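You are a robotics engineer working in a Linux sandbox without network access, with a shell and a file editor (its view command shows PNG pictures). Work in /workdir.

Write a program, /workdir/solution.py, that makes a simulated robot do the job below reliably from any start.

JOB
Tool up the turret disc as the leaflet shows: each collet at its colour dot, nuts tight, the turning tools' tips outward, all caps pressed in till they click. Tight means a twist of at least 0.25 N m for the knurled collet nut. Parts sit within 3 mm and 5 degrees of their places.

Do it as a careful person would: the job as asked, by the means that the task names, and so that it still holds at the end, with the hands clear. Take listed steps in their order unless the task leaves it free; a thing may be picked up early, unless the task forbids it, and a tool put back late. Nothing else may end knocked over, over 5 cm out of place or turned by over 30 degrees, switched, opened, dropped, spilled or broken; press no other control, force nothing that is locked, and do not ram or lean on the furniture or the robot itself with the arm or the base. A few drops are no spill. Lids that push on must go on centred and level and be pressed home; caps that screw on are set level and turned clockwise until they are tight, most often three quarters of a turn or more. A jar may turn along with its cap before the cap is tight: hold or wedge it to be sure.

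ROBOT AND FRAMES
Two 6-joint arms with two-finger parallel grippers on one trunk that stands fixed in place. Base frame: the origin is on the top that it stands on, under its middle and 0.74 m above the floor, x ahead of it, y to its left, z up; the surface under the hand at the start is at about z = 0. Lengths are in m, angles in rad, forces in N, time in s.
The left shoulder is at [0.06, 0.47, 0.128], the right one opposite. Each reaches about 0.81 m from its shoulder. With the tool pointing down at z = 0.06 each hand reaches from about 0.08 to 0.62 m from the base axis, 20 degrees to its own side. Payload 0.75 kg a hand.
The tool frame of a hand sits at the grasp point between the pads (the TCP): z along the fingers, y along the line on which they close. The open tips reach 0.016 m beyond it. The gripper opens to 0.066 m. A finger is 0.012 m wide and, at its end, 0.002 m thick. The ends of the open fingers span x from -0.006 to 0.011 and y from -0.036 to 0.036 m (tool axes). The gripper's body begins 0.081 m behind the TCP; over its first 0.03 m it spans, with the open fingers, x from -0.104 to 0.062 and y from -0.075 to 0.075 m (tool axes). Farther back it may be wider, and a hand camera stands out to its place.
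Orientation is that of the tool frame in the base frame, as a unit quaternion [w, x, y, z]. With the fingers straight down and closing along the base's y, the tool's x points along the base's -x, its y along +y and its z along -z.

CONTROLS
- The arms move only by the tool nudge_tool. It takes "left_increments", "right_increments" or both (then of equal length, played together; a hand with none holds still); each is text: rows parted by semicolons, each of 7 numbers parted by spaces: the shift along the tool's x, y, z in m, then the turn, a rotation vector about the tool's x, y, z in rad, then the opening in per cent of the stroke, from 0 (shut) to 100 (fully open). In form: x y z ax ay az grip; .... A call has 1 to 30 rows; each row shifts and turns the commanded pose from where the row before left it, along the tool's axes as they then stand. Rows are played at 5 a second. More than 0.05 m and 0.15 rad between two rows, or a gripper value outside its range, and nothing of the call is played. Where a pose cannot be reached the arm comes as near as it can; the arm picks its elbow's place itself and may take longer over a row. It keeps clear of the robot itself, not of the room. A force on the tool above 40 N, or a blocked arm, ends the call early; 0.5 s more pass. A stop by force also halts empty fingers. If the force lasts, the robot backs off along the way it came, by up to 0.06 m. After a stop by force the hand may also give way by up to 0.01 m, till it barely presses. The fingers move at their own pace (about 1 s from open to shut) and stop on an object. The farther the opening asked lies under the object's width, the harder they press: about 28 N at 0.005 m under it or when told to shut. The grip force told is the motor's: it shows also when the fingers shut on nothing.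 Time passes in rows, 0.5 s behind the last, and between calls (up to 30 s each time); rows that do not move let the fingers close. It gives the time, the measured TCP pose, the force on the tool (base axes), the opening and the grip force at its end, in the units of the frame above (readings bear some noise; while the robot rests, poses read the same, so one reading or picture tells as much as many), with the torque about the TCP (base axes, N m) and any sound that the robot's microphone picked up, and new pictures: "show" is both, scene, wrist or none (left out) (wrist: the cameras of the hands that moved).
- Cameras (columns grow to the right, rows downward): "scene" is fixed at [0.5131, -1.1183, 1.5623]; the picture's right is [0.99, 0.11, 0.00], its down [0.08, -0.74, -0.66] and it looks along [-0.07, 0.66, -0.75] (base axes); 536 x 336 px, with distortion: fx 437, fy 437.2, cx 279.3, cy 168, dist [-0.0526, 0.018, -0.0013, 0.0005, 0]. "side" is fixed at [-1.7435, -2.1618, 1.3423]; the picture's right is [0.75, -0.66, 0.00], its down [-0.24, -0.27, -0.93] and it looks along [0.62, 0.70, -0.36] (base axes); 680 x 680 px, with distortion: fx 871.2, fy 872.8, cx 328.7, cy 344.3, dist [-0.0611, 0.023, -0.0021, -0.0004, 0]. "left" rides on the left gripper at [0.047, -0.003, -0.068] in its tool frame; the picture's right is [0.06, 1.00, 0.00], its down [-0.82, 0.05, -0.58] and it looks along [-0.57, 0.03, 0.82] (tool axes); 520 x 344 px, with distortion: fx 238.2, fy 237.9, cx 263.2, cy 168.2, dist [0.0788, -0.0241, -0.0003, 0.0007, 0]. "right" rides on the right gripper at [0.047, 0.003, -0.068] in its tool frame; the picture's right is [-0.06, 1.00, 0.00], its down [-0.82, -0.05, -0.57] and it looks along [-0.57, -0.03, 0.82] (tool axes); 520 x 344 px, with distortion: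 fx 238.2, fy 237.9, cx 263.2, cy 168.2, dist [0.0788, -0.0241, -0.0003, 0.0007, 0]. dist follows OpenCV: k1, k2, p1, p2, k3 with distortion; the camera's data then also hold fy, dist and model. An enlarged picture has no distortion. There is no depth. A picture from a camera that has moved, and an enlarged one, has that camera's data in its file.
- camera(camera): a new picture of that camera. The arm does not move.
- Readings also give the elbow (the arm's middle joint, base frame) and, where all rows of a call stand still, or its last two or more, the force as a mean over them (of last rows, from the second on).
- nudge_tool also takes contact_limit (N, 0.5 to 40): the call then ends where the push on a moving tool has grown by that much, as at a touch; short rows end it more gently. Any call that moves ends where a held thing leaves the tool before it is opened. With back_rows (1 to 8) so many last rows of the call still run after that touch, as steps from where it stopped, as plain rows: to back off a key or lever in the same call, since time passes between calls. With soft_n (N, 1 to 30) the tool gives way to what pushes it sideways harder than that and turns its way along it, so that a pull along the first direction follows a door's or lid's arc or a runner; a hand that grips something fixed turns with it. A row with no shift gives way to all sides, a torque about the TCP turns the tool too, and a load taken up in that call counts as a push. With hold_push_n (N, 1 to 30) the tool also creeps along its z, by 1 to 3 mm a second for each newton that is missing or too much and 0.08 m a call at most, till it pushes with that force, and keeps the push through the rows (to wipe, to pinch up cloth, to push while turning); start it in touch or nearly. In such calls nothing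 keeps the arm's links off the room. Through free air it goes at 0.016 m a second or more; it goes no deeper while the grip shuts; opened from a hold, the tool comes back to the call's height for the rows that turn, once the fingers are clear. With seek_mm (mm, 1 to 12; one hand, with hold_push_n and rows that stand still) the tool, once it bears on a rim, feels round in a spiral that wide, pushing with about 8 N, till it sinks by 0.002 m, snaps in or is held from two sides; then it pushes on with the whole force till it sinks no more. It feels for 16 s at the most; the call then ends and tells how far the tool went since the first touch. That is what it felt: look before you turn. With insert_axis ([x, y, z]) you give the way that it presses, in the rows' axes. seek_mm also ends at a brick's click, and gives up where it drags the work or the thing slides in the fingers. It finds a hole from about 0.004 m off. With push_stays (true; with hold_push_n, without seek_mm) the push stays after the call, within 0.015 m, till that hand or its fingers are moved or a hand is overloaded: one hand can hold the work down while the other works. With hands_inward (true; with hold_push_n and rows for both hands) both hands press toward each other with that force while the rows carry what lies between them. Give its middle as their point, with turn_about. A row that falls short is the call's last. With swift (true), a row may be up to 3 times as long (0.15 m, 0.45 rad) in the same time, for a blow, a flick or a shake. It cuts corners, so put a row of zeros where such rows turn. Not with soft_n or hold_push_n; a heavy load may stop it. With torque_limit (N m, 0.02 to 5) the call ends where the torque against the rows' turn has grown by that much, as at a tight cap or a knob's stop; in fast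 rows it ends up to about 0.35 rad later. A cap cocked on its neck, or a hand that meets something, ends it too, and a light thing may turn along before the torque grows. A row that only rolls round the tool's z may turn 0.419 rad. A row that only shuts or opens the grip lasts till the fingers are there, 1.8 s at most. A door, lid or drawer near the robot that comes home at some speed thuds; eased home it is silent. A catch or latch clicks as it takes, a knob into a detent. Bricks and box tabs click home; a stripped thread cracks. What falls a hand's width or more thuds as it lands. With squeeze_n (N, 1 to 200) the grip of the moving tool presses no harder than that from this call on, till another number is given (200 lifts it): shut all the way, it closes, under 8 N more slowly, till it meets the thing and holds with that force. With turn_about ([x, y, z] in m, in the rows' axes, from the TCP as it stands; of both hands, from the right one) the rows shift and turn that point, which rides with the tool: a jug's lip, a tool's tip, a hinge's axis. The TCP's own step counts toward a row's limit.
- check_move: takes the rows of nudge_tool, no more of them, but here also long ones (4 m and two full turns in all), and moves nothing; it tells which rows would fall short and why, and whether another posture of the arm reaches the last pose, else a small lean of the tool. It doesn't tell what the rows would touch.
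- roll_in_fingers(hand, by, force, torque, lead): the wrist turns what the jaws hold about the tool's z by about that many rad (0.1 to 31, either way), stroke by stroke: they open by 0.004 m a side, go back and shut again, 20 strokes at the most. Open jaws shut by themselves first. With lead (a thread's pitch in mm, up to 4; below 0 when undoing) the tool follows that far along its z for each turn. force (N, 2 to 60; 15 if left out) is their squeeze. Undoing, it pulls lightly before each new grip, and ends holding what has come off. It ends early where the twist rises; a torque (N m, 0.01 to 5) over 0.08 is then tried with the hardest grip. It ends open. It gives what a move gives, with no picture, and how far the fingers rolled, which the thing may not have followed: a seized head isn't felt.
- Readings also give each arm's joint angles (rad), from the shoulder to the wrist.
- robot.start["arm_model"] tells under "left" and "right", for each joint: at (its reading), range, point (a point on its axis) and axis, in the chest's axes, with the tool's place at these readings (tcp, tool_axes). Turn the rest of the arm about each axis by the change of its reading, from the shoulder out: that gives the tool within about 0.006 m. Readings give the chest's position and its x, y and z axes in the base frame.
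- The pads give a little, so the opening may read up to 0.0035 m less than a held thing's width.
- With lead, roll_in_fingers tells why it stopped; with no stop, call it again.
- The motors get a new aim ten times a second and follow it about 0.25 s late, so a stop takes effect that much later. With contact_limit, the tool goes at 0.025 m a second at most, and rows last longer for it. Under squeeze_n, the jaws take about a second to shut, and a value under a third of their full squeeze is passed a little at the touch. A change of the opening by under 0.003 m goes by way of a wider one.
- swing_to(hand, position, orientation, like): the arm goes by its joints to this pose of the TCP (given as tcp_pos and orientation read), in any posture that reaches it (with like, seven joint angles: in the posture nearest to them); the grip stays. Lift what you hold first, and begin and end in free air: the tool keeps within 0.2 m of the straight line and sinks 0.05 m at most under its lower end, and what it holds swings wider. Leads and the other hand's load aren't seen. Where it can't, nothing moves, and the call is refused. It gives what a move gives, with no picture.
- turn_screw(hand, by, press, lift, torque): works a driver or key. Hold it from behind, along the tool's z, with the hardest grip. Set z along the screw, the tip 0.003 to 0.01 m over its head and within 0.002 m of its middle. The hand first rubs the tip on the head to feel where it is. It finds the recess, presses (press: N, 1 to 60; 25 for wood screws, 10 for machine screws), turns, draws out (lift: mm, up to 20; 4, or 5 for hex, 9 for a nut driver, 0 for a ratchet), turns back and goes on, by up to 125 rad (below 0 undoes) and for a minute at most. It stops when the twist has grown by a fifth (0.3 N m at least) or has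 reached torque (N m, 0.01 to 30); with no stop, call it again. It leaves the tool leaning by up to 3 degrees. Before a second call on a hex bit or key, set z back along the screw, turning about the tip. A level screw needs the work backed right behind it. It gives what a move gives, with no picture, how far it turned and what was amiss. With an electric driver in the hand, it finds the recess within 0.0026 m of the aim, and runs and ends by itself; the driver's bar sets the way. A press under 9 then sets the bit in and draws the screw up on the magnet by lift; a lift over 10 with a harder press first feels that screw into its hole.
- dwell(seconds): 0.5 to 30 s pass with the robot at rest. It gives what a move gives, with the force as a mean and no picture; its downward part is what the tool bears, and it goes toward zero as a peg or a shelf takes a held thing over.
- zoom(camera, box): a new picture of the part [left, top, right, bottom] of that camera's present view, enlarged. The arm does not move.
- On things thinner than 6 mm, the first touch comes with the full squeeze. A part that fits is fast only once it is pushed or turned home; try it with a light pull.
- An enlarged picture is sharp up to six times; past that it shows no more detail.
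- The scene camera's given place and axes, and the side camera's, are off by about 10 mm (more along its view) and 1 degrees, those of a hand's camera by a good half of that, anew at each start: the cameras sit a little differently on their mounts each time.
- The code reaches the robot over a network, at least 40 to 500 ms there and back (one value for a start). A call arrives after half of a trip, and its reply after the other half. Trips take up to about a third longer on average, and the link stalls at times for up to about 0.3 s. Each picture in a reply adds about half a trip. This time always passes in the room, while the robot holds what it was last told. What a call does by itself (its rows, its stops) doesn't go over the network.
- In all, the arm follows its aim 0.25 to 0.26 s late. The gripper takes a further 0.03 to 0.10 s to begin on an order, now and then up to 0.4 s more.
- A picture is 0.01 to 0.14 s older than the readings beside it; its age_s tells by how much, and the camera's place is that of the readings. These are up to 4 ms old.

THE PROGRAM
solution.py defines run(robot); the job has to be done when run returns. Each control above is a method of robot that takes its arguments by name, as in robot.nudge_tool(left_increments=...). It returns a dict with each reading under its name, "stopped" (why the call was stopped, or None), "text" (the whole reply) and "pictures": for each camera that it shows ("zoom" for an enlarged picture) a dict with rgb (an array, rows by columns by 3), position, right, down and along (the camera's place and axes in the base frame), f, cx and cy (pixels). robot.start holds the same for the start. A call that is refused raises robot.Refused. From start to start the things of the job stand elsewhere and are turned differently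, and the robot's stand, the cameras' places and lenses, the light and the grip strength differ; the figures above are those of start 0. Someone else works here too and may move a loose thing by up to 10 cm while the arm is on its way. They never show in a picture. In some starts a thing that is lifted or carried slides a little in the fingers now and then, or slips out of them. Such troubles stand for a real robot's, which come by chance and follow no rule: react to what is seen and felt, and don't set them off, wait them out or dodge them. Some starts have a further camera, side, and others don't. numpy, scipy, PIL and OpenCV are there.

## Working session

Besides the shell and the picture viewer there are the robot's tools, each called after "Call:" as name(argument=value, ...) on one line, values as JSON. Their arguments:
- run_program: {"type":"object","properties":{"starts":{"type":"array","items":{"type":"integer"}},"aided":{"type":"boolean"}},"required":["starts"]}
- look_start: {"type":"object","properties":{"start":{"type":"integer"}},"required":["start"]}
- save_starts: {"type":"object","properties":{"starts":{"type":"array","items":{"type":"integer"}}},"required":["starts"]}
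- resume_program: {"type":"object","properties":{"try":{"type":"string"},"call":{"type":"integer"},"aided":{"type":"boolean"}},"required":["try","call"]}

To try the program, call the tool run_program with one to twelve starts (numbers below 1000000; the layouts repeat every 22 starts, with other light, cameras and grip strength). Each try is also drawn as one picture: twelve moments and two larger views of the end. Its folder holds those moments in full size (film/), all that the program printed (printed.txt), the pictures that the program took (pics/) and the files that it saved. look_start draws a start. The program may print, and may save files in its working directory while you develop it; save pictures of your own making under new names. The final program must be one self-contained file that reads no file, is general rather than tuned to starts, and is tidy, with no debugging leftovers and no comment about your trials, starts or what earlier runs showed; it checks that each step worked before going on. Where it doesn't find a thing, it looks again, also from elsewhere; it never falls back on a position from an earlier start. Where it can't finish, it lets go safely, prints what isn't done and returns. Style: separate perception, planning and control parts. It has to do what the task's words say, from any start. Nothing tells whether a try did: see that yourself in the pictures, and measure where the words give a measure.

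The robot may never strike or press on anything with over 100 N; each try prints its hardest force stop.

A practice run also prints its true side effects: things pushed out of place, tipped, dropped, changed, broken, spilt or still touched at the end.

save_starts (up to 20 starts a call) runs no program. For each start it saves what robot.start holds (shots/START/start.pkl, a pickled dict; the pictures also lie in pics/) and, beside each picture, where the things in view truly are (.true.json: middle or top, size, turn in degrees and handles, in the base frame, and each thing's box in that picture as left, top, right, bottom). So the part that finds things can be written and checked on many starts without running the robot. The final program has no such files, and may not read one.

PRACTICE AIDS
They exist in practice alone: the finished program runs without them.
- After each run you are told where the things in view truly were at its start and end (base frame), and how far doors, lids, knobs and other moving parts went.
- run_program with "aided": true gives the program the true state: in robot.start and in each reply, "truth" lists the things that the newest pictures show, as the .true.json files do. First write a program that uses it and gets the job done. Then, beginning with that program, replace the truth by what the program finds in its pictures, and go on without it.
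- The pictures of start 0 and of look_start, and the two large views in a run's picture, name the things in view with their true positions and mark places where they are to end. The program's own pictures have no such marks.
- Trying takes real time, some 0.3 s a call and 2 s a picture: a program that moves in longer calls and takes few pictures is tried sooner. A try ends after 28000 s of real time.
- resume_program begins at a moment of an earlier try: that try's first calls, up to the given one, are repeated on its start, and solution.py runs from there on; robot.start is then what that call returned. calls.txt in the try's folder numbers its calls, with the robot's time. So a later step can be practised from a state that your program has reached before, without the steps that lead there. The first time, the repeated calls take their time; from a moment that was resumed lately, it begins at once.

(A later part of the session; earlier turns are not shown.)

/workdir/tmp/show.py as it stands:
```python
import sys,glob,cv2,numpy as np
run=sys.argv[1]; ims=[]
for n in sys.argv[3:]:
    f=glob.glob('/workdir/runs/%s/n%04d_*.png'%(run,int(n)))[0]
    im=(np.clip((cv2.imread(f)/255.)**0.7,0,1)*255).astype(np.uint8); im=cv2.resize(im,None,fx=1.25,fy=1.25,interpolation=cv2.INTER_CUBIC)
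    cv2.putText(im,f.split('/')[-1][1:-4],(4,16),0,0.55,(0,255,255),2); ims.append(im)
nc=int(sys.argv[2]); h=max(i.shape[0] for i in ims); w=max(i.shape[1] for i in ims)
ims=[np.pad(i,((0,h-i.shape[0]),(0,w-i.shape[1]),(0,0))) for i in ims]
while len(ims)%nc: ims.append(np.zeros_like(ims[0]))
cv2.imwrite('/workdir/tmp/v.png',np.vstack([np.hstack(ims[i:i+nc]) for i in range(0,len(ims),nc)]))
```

Call:
run_program(starts=[170,179,180,181,182,183,184,185])

```text
start 170: the program ran to its end; ended at 2864 s after 1542 calls; force stops 0; side effects: none; picture: runs/044_start170/film.png
truly, at the start (base frame, m): collet holder middle [0.234, 0.432, 0.037], turned 41.0 degrees; red collet middle [0.482, -0.174, 0.038], turned -98.0 degrees; gold spot drill middle [0.55, -0.162, 0.037], turned -98.0 degrees; collet holder middle [0.192, 0.138, 0.037], turned -60.0 degrees; yellow collet middle [0.472, -0.249, 0.038], turned -98.0 degrees; black twist drill middle [0.543, -0.21, 0.042], turned -98.0 degrees; collet holder middle [0.271, 0.139, 0.037], turned 93.0 degrees; green collet middle [0.462, -0.323, 0.038], turned -98.0 degrees; silver reamer middle [0.537, -0.258, 0.041], turned -98.0 degrees; turning holder middle [0.211, 0.338, 0.037], turned 80.0 degrees; black facing tool middle [0.522, -0.304, 0.039], turned -98.0 degrees; turning holder middle [0.553, 0.357, 0.037], turned -35.0 degrees; silver threading tool middle [0.516, -0.352, 0.039], turned -98.0 degrees; knurled collet nut middle [0.316, -0.216, 0.013], turned 96.0 degrees; knurled collet nut middle [0.341, -0.302, 0.013], turned -116.0 degrees; knurled collet nut middle [0.241, -0.272, 0.013], turned -137.0 degrees
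truly, at the end (base frame, m): collet holder middle [0.364, 0.243, 0.075], turned 13.0 degrees; red collet middle [0.298, -0.072, 0.096], turned -58.0 degrees; gold spot drill middle [0.298, -0.072, 0.111], turned -90.0 degrees; collet holder middle [0.442, -0.072, 0.065], turned -138.0 degrees; yellow collet middle [0.443, -0.072, 0.096], turned -47.0 degrees; black twist drill middle [0.443, -0.072, 0.116], turned -107.0 degrees; collet holder middle [0.298, -0.072, 0.065], turned 134.0 degrees; green collet middle [0.459, -0.324, 0.038], turned -98.0 degrees; silver reamer middle [0.535, -0.259, 0.041], turned -98.0 degrees; turning holder middle [0.472, 0.0, 0.065], turned -90.0 degrees; black facing tool middle [0.26, 0.0, 0.113], turned -89.0 degrees; turning holder middle [0.268, 0.0, 0.065], turned -89.0 degrees; silver threading tool middle [0.48, 0.0, 0.113], turned 90.0 degrees; knurled collet nut middle [0.442, -0.072, 0.104], turned 24.0 degrees; knurled collet nut middle [0.341, -0.302, 0.013], turned -116.0 degrees; knurled collet nut middle [0.298, -0.072, 0.104], turned -135.0 degrees
DROP collet holder [371. 234. 169.]
the collet holder at station 7: the collet holder slipped from the left hand
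GAVE UP the collet holder at station 7 no collet holder was found
DROP threading tool [ 308. -179.  174.]
the threading tool at station 5: the threading tool slipped from the right hand
The disc is tooled up.
calls 1542 troubles 2 MB 349 real 2007

start 179: the program ran to its end; ended at 2847 s after 2009 calls; force stops 0; side effects: none; picture: runs/044_start179/film.png
truly, at the start (base frame, m): collet holder middle [0.481, 0.511, 0.037], turned -53.0 degrees; red collet middle [0.358, -0.136, 0.038], turned -85.0 degrees; gold spot drill middle [0.422, -0.109, 0.037], turned -85.0 degrees; collet holder middle [0.271, 0.349, 0.023], turned 96.0 degrees; yellow collet middle [0.364, -0.21, 0.038], turned -85.0 degrees; black twist drill middle [0.426, -0.157, 0.042], turned -85.0 degrees; collet holder middle [0.347, 0.536, 0.037], turned 22.0 degrees; green collet middle [0.37, -0.285, 0.038], turned -85.0 degrees; silver reamer middle [0.43, -0.205, 0.041], turned -85.0 degrees; turning holder middle [0.224, 0.221, 0.037], turned -36.0 degrees; black facing tool middle [0.425, -0.254, 0.039], turned -85.0 degrees; turning holder middle [0.608, 0.326, 0.037], turned 14.0 degrees; silver threading tool middle [0.429, -0.302, 0.039], turned -85.0 degrees; knurled collet nut middle [0.104, -0.032, 0.013], turned -40.0 degrees; knurled collet nut middle [0.248, -0.217, 0.013], turned 91.0 degrees; knurled collet nut middle [0.098, -0.297, 0.013], turned 165.0 degrees
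truly, at the end (base frame, m): collet holder middle [0.442, -0.022, 0.065], turned -47.0 degrees; red collet middle [0.298, -0.022, 0.096], turned -116.0 degrees; gold spot drill middle [0.298, -0.022, 0.111], turned -88.0 degrees; collet holder middle [0.298, -0.022, 0.065], turned 132.0 degrees; yellow collet middle [0.442, -0.022, 0.096], turned -108.0 degrees; black twist drill middle [0.442, -0.022, 0.116], turned -100.0 degrees; collet holder middle [0.37, 0.152, 0.065], turned -93.0 degrees; green collet middle [0.37, 0.152, 0.096], turned 42.0 degrees; silver reamer middle [0.37, 0.152, 0.115], turned 28.0 degrees; turning holder middle [0.472, 0.05, 0.065], turned -90.0 degrees; black facing tool middle [0.26, 0.05, 0.113], turned -89.0 degrees; turning holder middle [0.268, 0.05, 0.065], turned 1.0 degrees; silver threading tool middle [0.48, 0.05, 0.113], turned 91.0 degrees; knurled collet nut middle [0.37, 0.152, 0.104], turned -47.0 degrees; knurled collet nut middle [0.442, -0.022, 0.104], turned -70.0 degrees; knurled collet nut middle [0.298, -0.022, 0.104], turned 145.0 degrees
the blue cap at station 3: something keeps the left hand from the blue cap
the blue cap at station 3: something keeps the left hand from the blue cap
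DROP green collet [ 379. -100.  155.]
the green collet at station 7: the green collet slipped from the right hand
DROP twist drill [ 436. -114.  126.]
the twist drill at station 4: the twist drill slipped from the right hand
the twist drill at station 4: the twist drill has not gone all the way in
The disc is tooled up.
calls 2009 troubles 5 MB 303 real 2108

start 180: the program ran to its end; ended at 586 s after 302 calls; force stops 0; side effects: tu blank1 is still touched; picture: runs/044_start180/film.png
truly, at the start (base frame, m): collet holder middle [0.213, 0.578, 0.037], turned 139.0 degrees; red collet middle [0.358, -0.083, 0.038], turned -99.0 degrees; gold spot drill middle [0.427, -0.073, 0.037], turned -99.0 degrees; collet holder middle [0.561, 0.367, 0.037], turned 66.0 degrees; yellow collet middle [0.346, -0.157, 0.038], turned -99.0 degrees; black twist drill middle [0.419, -0.121, 0.042], turned -99.0 degrees; collet holder middle [0.18, 0.227, 0.037], turned 45.0 degrees; green collet middle [0.334, -0.231, 0.038], turned -99.0 degrees; silver reamer middle [0.412, -0.168, 0.041], turned -99.0 degrees; turning holder middle [0.424, 0.543, 0.037], turned 37.0 degrees; black facing tool middle [0.395, -0.214, 0.039], turned -99.0 degrees; turning holder middle [0.478, 0.175, 0.037], turned -24.0 degrees; silver threading tool middle [0.388, -0.261, 0.039], turned -99.0 degrees; knurled collet nut middle [0.095, -0.085, 0.013], turned 25.0 degrees; knurled collet nut middle [0.231, -0.224, 0.013], turned -78.0 degrees; knurled collet nut middle [0.124, -0.214, 0.013], turned 70.0 degrees
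truly, at the end (base frame, m): collet holder middle [0.213, 0.578, 0.037], turned 139.0 degrees; red collet middle [0.358, -0.083, 0.038], turned -99.0 degrees; gold spot drill middle [0.427, -0.073, 0.037], turned -99.0 degrees; collet holder middle [0.561, 0.367, 0.037], turned 66.0 degrees; yellow collet middle [0.346, -0.157, 0.038], turned -99.0 degrees; black twist drill middle [0.419, -0.121, 0.042], turned -99.0 degrees; collet holder middle [0.18, 0.227, 0.037], turned 45.0 degrees; green collet middle [0.334, -0.231, 0.038], turned -99.0 degrees; silver reamer middle [0.412, -0.168, 0.041], turned -99.0 degrees; turning holder middle [0.424, 0.543, 0.037], turned 37.0 degrees; black facing tool middle [0.395, -0.214, 0.039], turned -99.0 degrees; turning holder middle [0.478, 0.175, 0.037], turned -24.0 degrees; silver threading tool middle [0.388, -0.261, 0.039], turned -99.0 degrees; knurled collet nut middle [0.095, -0.085, 0.013], turned 25.0 degrees; knurled collet nut middle [0.231, -0.224, 0.013], turned -78.0 degrees; knurled collet nut middle [0.124, -0.214, 0.013], turned 70.0 degrees
DROP blue cap [239.  35. 152.]
the blue cap at station 3: the blue cap slipped from the left hand
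the blue cap at station 8: the right arm has no clear way
the blue cap at station 8: the right arm has no clear way
the blue cap at station 8: the right arm has no clear way
the blue cap at station 8: the right arm has no clear way
the blue cap at station 8: the right arm has no clear way
the blue cap at station 8: the right arm has no clear way
the blue cap at station 8: the right arm has no clear way
the blue cap at station 8: the right arm has no clear way
the blue cap at station 8: the right arm has no clear way
the blue cap at station 8: the right arm has no clear way
the blue cap at station 8: the right arm has no clear way
GAVE UP the blue cap at station 8 too much went wrong with the blue cap at station 8
clear: the right arm has no clear way
clear: the right arm has no clear way
clear: the right arm has no clear way
clear: the right arm has no clear way
clear: the right arm has no clear way
clear: the right arm has no clear way
clear: the right arm has no clear way
clear: the right arm has no clear way
clear: the right arm has no clear way
clear: the right arm has no clear way
clear: the right arm has no clear way
clear: the right arm has no clear way
Stopped: too much went wrong with clear
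clearing the hands: the right arm has no clear way
clearing the hands: the right arm has no clear way
clearing the hands: the right arm has no clear way
clearing the hands: the right arm has no clear way
Traceback (most recent call last):
  File "solution.py", line 3113, in <lambda>
    new=lambda *a,**k: f(old,*a,**k)
                       ~^^^^^^^^^^^^
  File "solution.py", line 3155, in _
    if len(TROUBLES)>BUDGET[1]: raise Abort()
                                ^^^^^^^^^^^^^
<run_path>.Abort
calls 302 troubles 26 MB 294 real 467

start 181: the program ran to its end; ended at 2375 s after 1594 calls; force stops 2, the hardest at 40 N; side effects: none; picture: runs/044_start181/film.png
truly, at the start (base frame, m): collet holder middle [0.193, 0.138, 0.037], turned -5.0 degrees; red collet middle [0.375, -0.227, 0.038], turned -68.0 degrees; gold spot drill middle [0.428, -0.183, 0.037], turned -68.0 degrees; collet holder middle [0.564, 0.468, 0.037], turned 72.0 degrees; yellow collet middle [0.402, -0.296, 0.038], turned -68.0 degrees; black twist drill middle [0.446, -0.227, 0.042], turned -68.0 degrees; collet holder middle [0.552, 0.251, 0.037], turned -48.0 degrees; green collet middle [0.43, -0.366, 0.038], turned -68.0 degrees; silver reamer middle [0.464, -0.272, 0.041], turned -68.0 degrees; turning holder middle [0.303, 0.385, 0.037], turned -141.0 degrees; black facing tool middle [0.474, -0.32, 0.039], turned -68.0 degrees; turning holder middle [0.596, 0.337, 0.037], turned -15.0 degrees; silver threading tool middle [0.492, -0.364, 0.039], turned -68.0 degrees; knurled collet nut middle [0.277, -0.112, 0.013], turned 155.0 degrees; knurled collet nut middle [0.132, -0.173, 0.013], turned -121.0 degrees; knurled collet nut middle [0.265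, -0.244, 0.013], turned -88.0 degrees
truly, at the end (base frame, m): collet holder middle [0.298, -0.022, 0.065], turned 43.0 degrees; red collet middle [0.298, -0.022, 0.096], turned -105.0 degrees; gold spot drill middle [0.298, -0.022, 0.111], turned -77.0 degrees; collet holder middle [0.37, 0.152, 0.065], turned -3.0 degrees; yellow collet middle [0.442, -0.022, 0.096], turned -2.0 degrees; black twist drill middle [0.442, -0.022, 0.116], turned 0.0 degrees; collet holder middle [0.442, -0.022, 0.065], turned -48.0 degrees; green collet middle [0.37, 0.152, 0.096], turned -80.0 degrees; silver reamer middle [0.37, 0.152, 0.115], turned 64.0 degrees; turning holder middle [0.472, 0.05, 0.065], turned 0.0 degrees; black facing tool middle [0.26, 0.05, 0.113], turned -90.0 degrees; turning holder middle [0.268, 0.05, 0.065], turned 180.0 degrees; silver threading tool middle [0.481, 0.05, 0.113], turned 90.0 degrees; knurled collet nut middle [0.298, -0.022, 0.104], turned 130.0 degrees; knurled collet nut middle [0.37, 0.152, 0.104], turned 173.0 degrees; knurled collet nut middle [0.442, -0.022, 0.104], turned 153.0 degrees
the orange cap in the middle: the fingers shut to 0 mm on the orange cap
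the collet holder at station 2: the right arm was stopped on its way: stopped in row 5 (right hand): the force on the tool passed its limit at 40 N (the readings are from after the stop); the commanded pose is now the measured one
the collet holder at station 2: the right arm was stopped on its way: stopped in row 6 (right hand): the force on the tool passed its limit at 40 N (the readings are from after the stop); the commanded pose is now the measured one
DROP turning holder [545. 257. 124.]
the turning holder at station 1: the turning holder slipped from the left hand
DROP reamer [ 394. -126.  209.]
the reamer at station 7: the reamer slipped from the right hand
The disc is tooled up.
calls 1594 troubles 5 MB 309 real 1741

start 182: the program ran to its end; ended at 2670 s after 1595 calls; force stops 2, the hardest at 40 N; side effects: none; picture: runs/044_start182/film.png
truly, at the start (base frame, m): collet holder middle [0.594, 0.277, 0.037], turned -58.0 degrees; red collet middle [0.461, -0.233, 0.038], turned -107.0 degrees; collet holder middle [0.165, 0.364, 0.037], turned 16.0 degrees; yellow collet middle [0.439, -0.304, 0.038], turned -107.0 degrees; black twist drill middle [0.516, -0.278, 0.042], turned -107.0 degrees; collet holder middle [0.536, 0.005, 0.037], turned -104.0 degrees; green collet middle [0.417, -0.376, 0.038], turned -107.0 degrees; silver reamer middle [0.502, -0.324, 0.041], turned -107.0 degrees; turning holder middle [0.245, 0.439, 0.037], turned -101.0 degrees; black facing tool middle [0.48, -0.367, 0.039], turned -107.0 degrees; turning holder middle [0.566, 0.401, 0.037], turned -96.0 degrees; silver threading tool middle [0.466, -0.413, 0.039], turned -107.0 degrees; knurled collet nut middle [0.239, -0.213,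 0.013], turned 170.0 degrees; knurled collet nut middle [0.332, -0.315, 0.013], turned 9.0 degrees; knurled collet nut middle [0.071, -0.307, 0.013], turned -50.0 degrees; blue blanking cap middle [0.096, 0.046, 0.012], turned 37.0 degrees
truly, at the end (base frame, m): collet holder middle [0.298, -0.072, 0.065], turned -137.0 degrees; red collet middle [0.298, -0.072, 0.096], turned -89.0 degrees; gold spot drill middle [0.298, -0.072, 0.111], turned -108.0 degrees; collet holder middle [0.442, -0.072, 0.065], turned -137.0 degrees; yellow collet middle [0.442, -0.072, 0.096], turned -64.0 degrees; black twist drill middle [0.442, -0.072, 0.116], turned -107.0 degrees; collet holder middle [0.37, 0.102, 0.065], turned -3.0 degrees; green collet middle [0.37, 0.102, 0.096], turned 45.0 degrees; silver reamer middle [0.37, 0.102, 0.115], turned 29.0 degrees; turning holder middle [0.472, 0.0, 0.065], turned 91.0 degrees; black facing tool middle [0.26, 0.0, 0.113], turned -90.0 degrees; turning holder middle [0.268, 0.0, 0.065], turned 180.0 degrees; silver threading tool middle [0.48, 0.0, 0.113], turned 91.0 degrees; knurled collet nut middle [0.298, -0.072, 0.104], turned 5.0 degrees; knurled collet nut middle [0.442, -0.072, 0.104], turned -51.0 degrees; knurled collet nut middle [0.37, 0.102, 0.104], turned 70.0 degrees
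the collet holder at station 7: the left arm was stopped on its way: stopped in row 6 (left hand): the force on the tool passed its limit at 40 N (the readings are from after the stop); the commanded pose is now the measured one
the collet holder at station 7: the left arm was stopped on its way: stopped in row 5 (left hand): the force on the tool passed its limit at 40 N (the readings are from after the stop); the commanded pose is now the measured one
DROP nut [345.  26. 206.]
the nut at station 7: the nut slipped from the right hand
The disc is tooled up.
calls 1595 troubles 3 MB 349 real 1900

start 183: the program ran to its end; ended at 2239 s after 1402 calls; force stops 0; side effects: none; picture: runs/044_start183/film.png
truly, at the start (base frame, m): collet holder middle [0.577, 0.451, 0.037], turned 7.0 degrees; red collet middle [0.419, -0.096, 0.038], turned -103.0 degrees; gold spot drill middle [0.488, -0.091, 0.037], turned -103.0 degrees; collet holder middle [0.551, 0.18, 0.037], turned -160.0 degrees; yellow collet middle [0.401, -0.169, 0.038], turned -103.0 degrees; black twist drill middle [0.477, -0.137, 0.042], turned -103.0 degrees; collet holder middle [0.51, 0.279, 0.037], turned 66.0 degrees; green collet middle [0.384, -0.242, 0.038], turned -103.0 degrees; silver reamer middle [0.466, -0.184, 0.041], turned -103.0 degrees; turning holder middle [0.139, 0.404, 0.048], turned 58.0 degrees; black facing tool middle [0.446, -0.229, 0.039], turned -103.0 degrees; turning holder middle [0.204, 0.537, 0.037], turned -121.0 degrees; silver threading tool middle [0.436, -0.276, 0.039], turned -103.0 degrees; knurled collet nut middle [0.413, -0.009, 0.013], turned -176.0 degrees; knurled collet nut middle [0.098, 0.015, 0.013], turned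 -167.0 degrees; knurled collet nut middle [0.296, -0.211, 0.013], turned 147.0 degrees
truly, at the end (base frame, m): collet holder middle [0.298, 0.078, 0.065], turned -138.0 degrees; red collet middle [0.298, 0.078, 0.096], turned -77.0 degrees; gold spot drill middle [0.298, 0.078, 0.111], turned -106.0 degrees; collet holder middle [0.37, 0.252, 0.065], turned -92.0 degrees; yellow collet middle [0.442, 0.078, 0.096], turned -33.0 degrees; black twist drill middle [0.442, 0.078, 0.116], turned -5.0 degrees; collet holder middle [0.442, 0.078, 0.065], turned 43.0 degrees; green collet middle [0.37, 0.252, 0.096], turned 118.0 degrees; silver reamer middle [0.37, 0.252, 0.115], turned -49.0 degrees; turning holder middle [0.268, 0.15, 0.065], turned 91.0 degrees; black facing tool middle [0.26, 0.149, 0.113], turned -90.0 degrees; turning holder middle [0.472, 0.15, 0.065], turned -89.0 degrees; silver threading tool middle [0.48, 0.15, 0.113], turned 90.0 degrees; knurled collet nut middle [0.298, 0.078, 0.104], turned 138.0 degrees; knurled collet nut middle [0.37, 0.252, 0.104], turned 170.0 degrees; knurled collet nut middle [0.442, 0.078, 0.104], turned -165.0 degrees
DROP blue cap [415. 178. 138.]
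the blue cap at station 3: the blue cap slipped from the left hand
DROP nut [422.  38. 190.]
the nut at station 4: the nut slipped from the right hand
The disc is tooled up.
calls 1402 troubles 2 MB 308 real 1627

start 184: the program ran to its end; ended at 2113 s after 1368 calls; force stops 0; side effects: none; picture: runs/044_start184/film.png
truly, at the start (base frame, m): collet holder middle [0.554, 0.269, 0.037], turned -22.0 degrees; red collet middle [0.333, -0.114, 0.038], turned -56.0 degrees; gold spot drill middle [0.376, -0.06, 0.037], turned -56.0 degrees; collet holder middle [0.204, 0.163, 0.037], turned -120.0 degrees; yellow collet middle [0.375, -0.176, 0.038], turned -56.0 degrees; black twist drill middle [0.403, -0.1, 0.042], turned -56.0 degrees; collet holder middle [0.221, 0.261, 0.037], turned -35.0 degrees; green collet middle [0.417, -0.239, 0.038], turned -56.0 degrees; silver reamer middle [0.43, -0.14, 0.041], turned -56.0 degrees; turning holder middle [0.244, 0.447, 0.023], turned -47.0 degrees; black facing tool middle [0.449, -0.184, 0.039], turned -56.0 degrees; turning holder middle [0.584, 0.409, 0.037], turned 139.0 degrees; silver threading tool middle [0.476, -0.224, 0.039], turned -56.0 degrees; knurled collet nut middle [0.133, 0.014, 0.013], turned 140.0 degrees; knurled collet nut middle [0.215, -0.133, 0.013], turned 114.0 degrees; knurled collet nut middle [0.11, -0.124, 0.013], turned -137.0 degrees
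truly, at the end (base frame, m): collet holder middle [0.442, 0.078, 0.065], turned -48.0 degrees; red collet middle [0.298, 0.077, 0.096], turned -77.0 degrees; gold spot drill middle [0.298, 0.077, 0.111], turned -68.0 degrees; collet holder middle [0.37, 0.252, 0.065], turned -2.0 degrees; yellow collet middle [0.442, 0.078, 0.096], turned 25.0 degrees; black twist drill middle [0.442, 0.078, 0.116], turned -139.0 degrees; collet holder middle [0.298, 0.078, 0.065], turned -138.0 degrees; green collet middle [0.37, 0.252, 0.096], turned -42.0 degrees; silver reamer middle [0.37, 0.252, 0.115], turned -169.0 degrees; turning holder middle [0.268, 0.15, 0.065], turned -180.0 degrees; black facing tool middle [0.26, 0.15, 0.113], turned -89.0 degrees; turning holder middle [0.472, 0.15, 0.065], turned -180.0 degrees; silver threading tool middle [0.48, 0.15, 0.113], turned 90.0 degrees; knurled collet nut middle [0.37, 0.252, 0.104], turned 126.0 degrees; knurled collet nut middle [0.298, 0.078, 0.104], turned 129.0 degrees; knurled collet nut middle [0.442, 0.078, 0.104], turned -117.0 degrees
DROP orange cap [460. 344. 106.]
the orange cap in the middle: the orange cap slipped from the left hand
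the blue cap at station 8: no hand can get at the blue cap
the blue cap at station 8: the left arm was stopped on its way: a pose was out of reach
DROP nut [259. -52. 162.]
the nut at station 2: the nut slipped from the left hand
The disc is tooled up.
calls 1368 troubles 4 MB 300 real 1564

start 185: the program ran to its end; ended at 3736 s after 2106 calls; force stops 0; side effects: none; picture: runs/044_start185/film.png
truly, at the start (base frame, m): collet holder middle [0.377, 0.605, 0.037], turned -42.0 degrees; red collet middle [0.371, -0.098, 0.038], turned -77.0 degrees; gold spot drill middle [0.431, -0.064, 0.037], turned -77.0 degrees; collet holder middle [0.574, 0.406, 0.037], turned -107.0 degrees; yellow collet middle [0.388, -0.172, 0.038], turned -77.0 degrees; black twist drill middle [0.441, -0.11, 0.042], turned -77.0 degrees; collet holder middle [0.244, 0.315, 0.037], turned 5.0 degrees; green collet middle [0.404, -0.245, 0.038], turned -77.0 degrees; silver reamer middle [0.452, -0.157, 0.041], turned -77.0 degrees; turning holder middle [0.52, 0.267, 0.037], turned 35.0 degrees; black facing tool middle [0.454, -0.206, 0.039], turned -77.0 degrees; turning holder middle [0.209, 0.573, 0.037], turned -153.0 degrees; silver threading tool middle [0.465, -0.253, 0.039], turned -77.0 degrees; knurled collet nut middle [0.09, 0.007, 0.013], turned 154.0 degrees; knurled collet nut middle [0.23, -0.02, 0.013], turned -52.0 degrees; knurled collet nut middle [0.258, -0.22, 0.013], turned 13.0 degrees
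truly, at the end (base frame, m): collet holder middle [0.442, 0.078, 0.065], turned -138.0 degrees; red collet middle [0.298, 0.077, 0.096], turned -92.0 degrees; gold spot drill middle [0.236, 0.059, 0.004], turned -137.0 degrees; collet holder middle [0.298, 0.078, 0.065], turned 133.0 degrees; yellow collet middle [0.443, 0.078, 0.096], turned 2.0 degrees; black twist drill middle [0.442, 0.078, 0.116], turned 24.0 degrees; collet holder middle [0.37, 0.252, 0.065], turned -2.0 degrees; green collet middle [0.37, 0.253, 0.096], turned 117.0 degrees; silver reamer middle [0.37, 0.253, 0.115], turned 178.0 degrees; turning holder middle [0.472, 0.15, 0.065], turned 90.0 degrees; black facing tool middle [0.259, 0.15, 0.113], turned -90.0 degrees; turning holder middle [0.268, 0.15, 0.065], turned 180.0 degrees; silver threading tool middle [0.48, 0.15, 0.113], turned 90.0 degrees; knurled collet nut middle [0.298, 0.078, 0.104], turned -7.0 degrees; knurled collet nut middle [0.37, 0.252, 0.104], turned -47.0 degrees; knurled collet nut middle [0.442, 0.078, 0.104], turned 112.0 degrees
DROP turning holder [439. 425. 184.]
the turning holder at station 5: the turning holder slipped from the left hand
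the spot drill at station 2: the spot drill does not go in
the spot drill at station 2: the spot drill is not in its seat
the spot drill at station 2: no hand can get at the spot drill
the spot drill at station 2: no hand can get at the spot drill
the spot drill at station 2: no hand can get at the spot drill
the spot drill at station 2: no hand can get at the spot drill
the spot drill at station 2: no hand can get at the spot drill
the spot drill at station 2: no hand can get at the spot drill
the spot drill at station 2: no hand can get at the spot drill
the spot drill at station 2: no hand can get at the spot drill
the spot drill at station 2: no hand can get at the spot drill
GAVE UP the spot drill at station 2 too much went wrong with the spot drill at station 2
DROP nut [100.   7. 112.]
the nut at station 4: the nut slipped from the left hand
The disc is tooled up.
calls 2106 troubles 12 MB 317 real 2538
```

```bash
cd /workdir; grep -a -n "" runs/044_start180/dev.txt | sed -n 10,42p | cut -c1-230; echo; grep -a -n "== the spot drill" -A62 runs/044_start185/dev.txt | cut -c1-250
```

```text
10:[159]     snap 
11:[166] == the blue cap at station 3 t=382 real 323
12:[166] pick blue cap [ 53.8 293.3  10.6] up 1.0 l p-4 h14 w32 c0.0 o48
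13:[168]  pre 0.69 [-0.5 -0.2  0.2]
14:[174]  grabbed gap 30.7 [-0.1 -0.3  0.5 -0.3  0.8 -0.1]
15:[178] insert the blue cap at station 3 l p-4 h13 w32 c0.4 o48
16:[179] DROP blue cap [239.   35.4 152.5]
17:[181] TROUBLE the blue cap slipped from the left hand
18:[221] pick blue cap [190.5 302.9  10.4] up 1.0 l p4 h14 w32 c0.0 o48
19:[224]  pre 0.72 [0.  0.6 0.7]
20:[230]  grabbed gap 30.5 [-0.  -0.   0.4  0.2  0.5 -0. ]
21:[234] insert the blue cap at station 3 l p5 h14 w32 c0.6 o48
22:[236]  held 0.63 [ 0.2 -0.2 -0.3] [0.6 0.7 0.1]
23:[238]  seat disc 0.61/293 [-0.3  0.6  0.5]
24:[246]  lower True (0.3, 0) -0.2,1.3,26 -1.2,1.6,25 0.0,-0.1,21 -0.1,-0.2,17 0.9,0.8,11 0.5,0.2,9 -0.1,0.3,6(4N) -0.3,0.3,1
25:[248]     snap 
26:[255] == the blue cap at station 6 t=519 real 412
27:[255] pick blue cap [203.6 503.7  12.1] up 1.0 l p4 h14 w32 c0.2 o48
28:[257]  pre 0.87 [0.4 0.4 0. ]
29:[263]  grabbed gap 30.5 [ 0.1  0.4 -0.4  0.4  0.9  0.4]
30:[267] insert the blue cap at station 6 l p5 h14 w32 c0.1 o48
31:[269]  held 0.66 [-0.8 -0.1  0.6] [-0.6  0.2 -0.1]
32:[271]  seat disc 0.60/116 [ 1.2 -0.3 -0.1]
33:[282]  lower True (0.3, 0) 0.8,-1.5,30 0.5,-0.6,26 0.6,-0.9,25 0.4,-0.7,21 0.6,-0.7,18(4N) 0.5,-0.3,15 0.7,-1.2,12 0.7,-0.1,8 0.6,-0.2,4 0.4,-0.2,1
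34:[283]     snap 
35:[290] == the blue cap at station 8 t=558 real 435
36:[290] pick blue cap [-99.1 -78.1  12.8] up -1.0 r p170 h9 w18 c0.2 o34
37:[291] TROUBLE the right arm has no clear way
38:[291] pick blue cap [-99.1 -78.1  12.8] up -1.0 r p-170 h9 w18 c0.0 o34
39:[291] TROUBLE the right arm has no clear way
40:[291] pick blue cap [-99.1 -78.1  12.8] up -1.0 r p-170 h9 w18 c0.1 o34
41:[294]  pre 0.76 [-2.   0.5  0.5]
42:[298]  grabbed gap 18.7 [ 0.1 -0.7 -0.3 -2.4 -0.3 -0.2]

134:[664] == the spot drill at station 2 t=1097 real 744
135-[664] pick spot drill [425.6 -62.2  37.9] up 1.0 r p39 h47 w8 c0.5 o24
136-[668]  pre 0.33 [ 2.5 -6.1  0. ]
137-[674]  grabbed gap 5.1 [ 0.4 -1.2  1.9 -0.5 -0.1 -0.4]
138-[679] insert the spot drill at station 2 r p39 h46 w8 c1.2 o24
139-[682]  held 0.15 [-0.2  0.   0.1] [-0.1  0.3 -0.1]
140-[684]  held 0.16 [-0.2  0.   0.1] [-0.1  0.3 -0.1]
141-[687]  seat disc 0.73/249 [0.1 0.5 0.5]
142-[688]  seat red collet 0.48/14 [ 0.4 -0.8 -0. ]
143-[700]  lower False (0.3, 0) -0.2,0.4,55 -0.5,0.9,52 -0.1,0.4,48 -0.2,0.9,46 -0.2,0.6,44(6N) -0.4,0.8,44(6N) -1.0,1.0,44(9N) -1.4,1.3,44(10N) 0.6,1.0,44 -0.5,1.1,44(4N) -1.6,2.7,44(6N) -3.1,3.1,44(11N)
144-[717]  held 0.16 [ 0.1 -0.   0.1] [-0.  -0.3 -0. ]
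145-[719]  held 0.16 [-0.1 -0.   0.1] [-0.1 -0.8 -0.1]
146-[722]  seat disc 0.76/251 [0.4 0.4 1.2]
147-[723]  seat red collet 0.37/15 [ 0.6  0.  -0. ]
148-[734]  lower False (0.3, 0) -0.8,-1.6,55 -0.7,1.4,53 1.0,0.5,46 0.9,0.6,43 0.5,0.8,39 0.9,0.5,36 0.2,1.3,36 -0.3,2.0,34 -1.8,2.2,34(5N) -2.5,2.6,34(10N)
149-[739]  held 0.17 [ 0.1 -0.   0.3] [0.1 0.1 0.1]
150-[741]  held 0.20 [0.2 0.  0.3] [0.  0.5 0. ]
151-[744]  seat disc 0.74/251 [0.3 0.7 1. ]
152-[745]  seat red collet 0.40/16 [-0.1 -1.   0. ]
153-[753]  lower False (-1, 0) -1.7,0.8,54 -0.7,0.1,46 -1.1,-0.2,43 -1.9,0.5,41 -1.1,-0.8,35 -2.4,-0.0,34(4N) -3.6,0.9,34(6N) -5.3,1.4,34(12N)
154-[759]  held 0.20 [ 0. -0.  0.] [0.1 0.2 0.1]
155-[761]  held 0.20 [0.2 0.2 0.1] [0.  0.7 0. ]
156-[764]  seat disc 0.76/251 [0.1 0.6 0.8]
157-[765]  seat red collet 0.30/15 [ 0.1 -0.1 -0. ]
158-[775]  lower False (1.5, 0) 0.6,-1.6,48 0.9,-0.4,48 1.3,-0.3,44 1.9,-0.2,41 1.1,0.7,40 1.1,0.8,38 1.6,0.1,35 0.6,0.3,35(5N) -0.6,1.3,34(5N) -1.2,1.7,35(8N)
159-[780]  held 0.29 [1.5 1.2 1.2] [-0.1  0.1 -0.1]
160-[782]  held 0.16 [ 0.   0.2 -0. ] [0.1 0.6 0.1]
161-[785]  seat disc 0.75/254 [0.  1.3 1.5]
162-[786]  seat red collet 0.40/16 [ 0.2 -1.1  0. ]
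163-[793]  lower False (0.3, 0) -0.1,0.0,51 -0.0,-0.1,47 0.3,-0.2,43 -0.4,0.3,41 -0.5,-0.2,38 -0.5,-0.5,34(4N) -2.7,-0.1,34(10N)
164-[798]  held 0.18 [-0.1  0.  -0. ] [-0.   0.6 -0. ]
165-[800]  held 0.14 [-0.1  0.1 -0. ] [0.1 0.6 0.1]
166-[803]  seat disc 0.76/249 [0.2 0.4 0.7]
167-[804]  seat red collet 0.42/14 [ 0.3 -0.4  0. ]
168-[813]  lower False (0.3, 1.3) 1.1,2.0,51 0.7,3.0,48 0.9,2.8,45 0.6,1.6,39 0.7,1.7,37 0.1,1.4,35 -0.8,1.6,35 -1.9,1.8,35(6N) -3.3,2.1,35(8N)
169-[819]  held 0.16 [0.1 0.1 0. ] [-0. -0. -0.]
170-[821]  held 0.12 [0.1 0.1 0. ] [-0.1 -0.  -0.1]
171-[824]  seat disc 0.74/253 [0.3 0.6 1.1]
172-[825]  seat red collet 0.38/10 [-0.1  0.9  0. ]
173-[832]  lower False (0.3, -1.3) -0.6,-2.1,49 -1.1,-2.0,45 -0.7,-3.2,39 -0.6,-2.4,39 0.5,-1.9,36 -0.1,-1.2,34(4N) -1.8,-0.2,34(10N)
174-[837]  held 0.11 [-0.3 -0.  -0.2] [0.  0.6 0. ]
175-[839]  held 0.14 [0.3 0.1 0.2] [-0.1 -0.1 -0. ]
176-[842]  seat disc 0.75/250 [0.  0.6 0.3]
177-[843]  seat red collet 0.28/14 [-0.1  0.5  0. ]
178-[854]  lower False (-2.3, 0) -0.4,-2.3,55 -3.5,-0.2,49 -4.3,-0.0,48 -1.3,0.7,39 -1.5,1.2,38 -1.5,1.6,38 -3.1,1.7,35(8N) -3.7,1.8,35(6N) -6.0,2.8,35(10N)
179-[860]  held 0.17 [-0.1 -0.  -0.1] [0.  0.4 0. ]
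180-[862]  held 0.13 [-0.1 -0.1 -0.1] [0.1 0.3 0.1]
181-[865]  seat disc 0.76/251 [-0.3  0.1 -0.6]
182-[866]  seat red collet 0.38/13 [-0.  0.  0.]
183-[877]  lower False (2.6, 0) 0.8,-1.2,52 2.0,-0.9,49 2.8,0.5,49 2.3,0.8,46 2.1,0.5,42 3.3,-0.7,36 2.5,-0.2,36 3.1,1.1,32 3.2,1.9,30 3.6,2.0,25 1.3,3.8,24(11N)
184-[898] TROUBLE the spot drill does not go in
185-[898] insert the spot drill at station 2 r p39 h43 w8 c1.3 o24
186-[901]  held 0.14 [-0.4 -0.  -0.3] [0. 0. 0.]
187-[903]  held 0.16 [-0.4 -0.1 -0.3] [ 0.1 -0.   0.1]
188-[906]  seat disc 0.76/280 [0.4 0.5 0.4]
189-[907]  seat red collet 0.35/13 [-1.1 -0.6  0. ]
190-[916]  lower False (0.3, 0) -0.6,0.7,53 0.0,0.4,47 0.3,0.2,44 0.4,0.4,41 0.4,-0.4,38 0.3,-0.2,36 0.8,-0.6,32 1.4,-0.9,30 3.0,-1.4,21
191-[949]  held 0.12 [0.3 0.  0.3] [-0.  -0.1 -0. ]
192-[951]  held 0.10 [ 0.1 -0.   0. ] [0. 0. 0.]
193-[954]  seat disc 0.77/280 [-0.   0.2  0.7]
194-[955]  seat red collet 0.28/12 [0.2 0.3 0. ]
195-[967]  lower False (0.3, 0) 0.5,-1.4,54 1.1,-0.1,48 -1.0,0.7,47 -1.5,1.0,44 -1.1,0.3,40 1.2,-0.3,35 0.4,-1.1,34 0.1,-1.4,30 0.1,-1.2,23 0.3,-0.5,14 -0.6,-1.0,6 0.4,-4.5,2(5N)
196-[1001]  held 0.13 [-0.2 -0.  -0.1] [0.  0.3 0. ]
```

```bash
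cd /workdir && grep -a -n "stopped on its way" -B4 -A2 runs/044_start18[12]/dev.txt | cut -c1-170; grep -a -n "shut to 0" -B4 -A3 runs/044_start181/dev.txt | cut -c1-170; grep -a -n "keeps the" -B5 -A2 runs/044_start179/dev.txt | cut -c1-170; for r in runs/044_start*; do echo -n "$(basename $r) "; grep -a "wrench\|== the nut" $r/dev.txt | sed -e 's/.*== .*/|/' -e 's/.*wrench[^0-9]*\([0-9.]*\).*/\1/' | tr '\n' ' '; echo; done | cut -c1-200
```

```text
runs/044_start181/dev.txt-61-[402]  pre 0.56 [-1.4  0.6 -0.1]
runs/044_start181/dev.txt-62-[409]  grabbed gap 45.8 [-2.8 -0.6 -0.1  0.2 -0.2 -0.1]
runs/044_start181/dev.txt-63-[414] insert the collet holder at station 2 r p-25 h41 w46 c0.8 o62
runs/044_start181/dev.txt-64-[415]      stopped in row 5 (right hand): the force on the tool passed its limit 
runs/044_start181/dev.txt:65:[415] TROUBLE the right arm was stopped on its way: stopped in row 5 (right hand): the force on the tool passed its limit at 40 N (the readin
runs/044_start181/dev.txt-66-[416]      stopped in row 6 (right hand): the force on the tool passed its limit 
runs/044_start181/dev.txt:67:[416] TROUBLE the right arm was stopped on its way: stopped in row 6 (right hand): the force on the tool passed its limit at 40 N (the readin
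runs/044_start181/dev.txt-68-[431] insert the collet holder at station 2 r p-25 h41 w46 c2.1 o62
runs/044_start181/dev.txt-69-[434]  held 0.42 [-0.7  0.1 -0.1] [-0.4  1.4  0.4]
--
runs/044_start182/dev.txt-75-[502]  pre 0.62 [-1.2 -1.2 -0.6]
runs/044_start182/dev.txt-76-[509]  grabbed gap 30.1 [ 0.3 -0.2  0.2  0.2  0.7  0.4]
runs/044_start182/dev.txt-77-[516] insert the collet holder at station 7 l p40 h63 w32 c1.0 o48
runs/044_start182/dev.txt-78-[517]      stopped in row 6 (left hand): the force on the tool passed its limit a
runs/044_start182/dev.txt:79:[517] TROUBLE the left arm was stopped on its way: stopped in row 6 (left hand): the force on the tool passed its limit at 40 N (the readings
runs/044_start182/dev.txt-80-[522]      stopped in row 5 (left hand): the force on the tool passed its limit a
runs/044_start182/dev.txt:81:[522] TROUBLE the left arm was stopped on its way: stopped in row 5 (left hand): the force on the tool passed its limit at 40 N (the readings
runs/044_start182/dev.txt-82-[544] insert the collet holder at station 7 l p40 h63 w32 c1.1 o48
runs/044_start182/dev.txt-83-[548]  held 0.61 [-0.5  0.1  2.5] [-0.3  0.1 -0. ]
1-[0] == the survey t=0 real 0
2-[139] == the orange cap in the middle t=323 real 295
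3-[139] pick orange cap [454.  263.1  49.8] up 1.0 l p-4 h12 w52 c0.0 o66
4-[142]  pre 0.76 [ 0.8  1.  -0.2]
5:[148] TROUBLE the fingers shut to 0 mm on the orange cap
6-[173] pick orange cap [393.9 327.4  50. ] up 1.0 l p-4 h12 w52 c0.0 o66
7-[175]  pre 0.74 [ 0.8  1.1 -0.7]
8-[182]  grabbed gap 50.2 [ 0.8 -0.3  0.5  0.   0.3 -0.2]
10-[171]     snap 
11-[178] == the blue cap at station 3 t=414 real 320
12-[178] pick blue cap [ 76.2 299.4  10.8] up 1.0 l p-19 h16 w32 c0.2 o48
13-[180]  pre 0.62 [-0.3 -1.3  0.5]
14-[184]      a pose was out of reach
15:[184] TROUBLE something keeps the left hand from the blue cap
16-[207] pick blue cap [218.7 439.8   9.8] up 1.0 l p-19 h16 w32 c0.3 o48
17-[209]  pre 0.61 [0.6 0.  0.2]
18-[214]      a pose was out of reach
19:[214] TROUBLE something keeps the left hand from the blue cap
20-[238] pick blue cap [304.1 267.7  12.1] up 1.0 l p25 h16 w32 c0.3 o48
21-[240]  pre 0.87 [-0.7  1.1  0.4]
044_start170 | 0.40 0.43 | 0.21 0.24 0.21 0.28 0.23 0.25 
044_start179 | 0.42 | 0.29 0.26 0.35 | 0.46 
044_start180 
044_start181 | 0.43 | 0.43 | 0.45 
044_start182 | 0.41 | 0.45 | 0.33 0.30 0.30 
044_start183 | 0.52 | 0.47 | 0.41 
044_start184 | 0.39 0.55 | 0.41 | 0.59 
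044_start185 | 0.41 | 0.44 | 0.46 
```

```bash
cd /workdir && python3 tmp/show.py 044_start185 3 668 682 684 688 780 862; grep -a "pick spot" -A5 runs/04[124]_*/dev.txt | grep -a "pre\|grabbed\|held" | awk '{printf "%s %s %s %s | ", $2,$3,$4,$5; if ($2=="pre") printf "\n"}' | cut -c1-110 | head -40; grep -a "wrench" runs/044_start170/dev.txt | cut -c1-150
```

```text
pre 0.59 [-1.2 -2.1 | 
grabbed gap 6.7 [ | held 0.27 [0.2 0.1 | held 0.24 [0.2 0. | pre 0.33 [6.5 1.2 | 
pre 0.59 [ 1.4 | 
grabbed gap 7.0 [ | held 0.46 [ 1.3 | pre 0.67 [-1.4 1. | 
grabbed gap 6.7 [ | held 0.74 [-1.3 0.1 | pre 0.52 [-1. -0.5 | 
grabbed gap 6.7 [ | held 0.19 [ 0.1 | held 0.19 [ 0.1 | pre 0.28 [-1.9 4.8 | 
pre 0.57 [ 1.3 | 
grabbed gap 6.8 [ | held 0.62 [-0.1 0. | pre 0.61 [-1.2 -0.5 | 
grabbed gap 6.7 [-2.1 | held 0.69 [-1.4 0.2 | pre 0.62 [-0.6 1.1 | 
grabbed gap 6.7 [ | held 0.64 [ 0.4 | pre 0.49 [-1.3 0.8 | 
grabbed gap 6.5 [-1.5 | held 0.65 [ 2. | pre 0.63 [ 1.3 | 
grabbed gap 6.7 [ | held 0.24 [ 0.2 | held 0.20 [ 0. | pre 0.65 [ 1.3 | 
grabbed gap 6.2 [ | held 0.33 [ 0.1 | held 0.29 [ 0.1 | pre 0.70 [-0.3 0.6 | 
grabbed gap 6.8 [ | held 0.74 [-0.7 -0.2 | pre 0.63 [-0.7 -0.1 | 
grabbed gap 7.0 [ | held 0.72 [-0.6 -0.2 | pre 0.61 [-1.5 -1.2 | 
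grabbed gap 6.7 [ | held 0.68 [-1.5 -0.4 | pre 0.63 [-1.5 0.3 | 
grabbed gap 6.8 [-1.6 | held 0.72 [-1. -0.2 | pre 0.57 [-1.3 -0.9 | 
grabbed gap 6.7 [ | held 0.74 [ 0.5 | pre 0.51 [-3.8 -2.9 | 
grabbed gap 6.6 [-0.2 | held 0.21 [-0. -0. | held 0.17 [-0. -0.1 | pre 0.57 [-1.5 0.3 | 
grabbed gap 6.7 [-2.7 | held 0.67 [-0.5 -0.1 | pre 0.59 [-0.1 0.1 | 
grabbed gap 6.8 [-0.3 | held 0.68 [-0.4 0.1 | pre 0.54 [-2. -0.1 | 
grabbed gap 6.7 [ | held 0.66 [-0.8 0. | pre 0.56 [ 0.9 | 
grabbed gap 6.8 [-0.5 | held 0.66 [-0.8 -0. | pre 0.53 [ 0.6 | 
grabbed gap 6.7 [-2.3 | held 0.64 [ 0. | pre 0.68 [-1.8 -2.1 | 
grabbed gap 6.6 [-2.3 | held 0.62 [-1.1 0.1 | pre 0.33 [ 2.5 | 
grabbed gap 5.1 [ | held 0.15 [-0.2 0. | held 0.16 [-0.2 0. | 
[1090]   wrench 0.40 friction 0.07 0.09 0.16 0.15 0.13 0.05 0.02 0.26 0.28 0.37 0.42 0.42 0.47 0.46
[1105]   wrench 0.43 friction 0.07 -0.01 0.43 0.33 0.30 0.31 0.22 0.12 0.13 0.08 0.24 0.37 0.50
[1209]   wrench 0.21 friction 0.10 0.00 0.12 0.20 0.23 0.05 0.11 0.17 0.30 0.31 0.28 0.29 0.16 0.27
[1225]   wrench 0.24 friction 0.10 -0.01 0.20 0.22 0.18 0.10 0.08 0.18 0.22 0.25 0.31 0.33 0.18 0.31
[1241]   wrench 0.21 friction 0.10 -0.01 0.22 0.24 0.19 0.08 0.12 0.12 0.25 0.26 0.27 0.28 0.13 0.31
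[1257]   wrench 0.28 friction 0.10 -0.04 0.16 0.24 0.17 0.07 0.12 0.10 0.26 0.26 0.27 0.37 0.31 0.27
[1273]   wrench 0.23 friction 0.10 -0.06 0.23 0.23 0.21 0.06 0.09 0.13 0.17 0.24 0.28 0.32 0.30 0.28
[1289]   wrench 0.25 friction 0.10 -0.05 0.23 0.18 0.18 0.02 0.06 0.09 0.20 0.23 0.30 0.34 0.33 0.28
```

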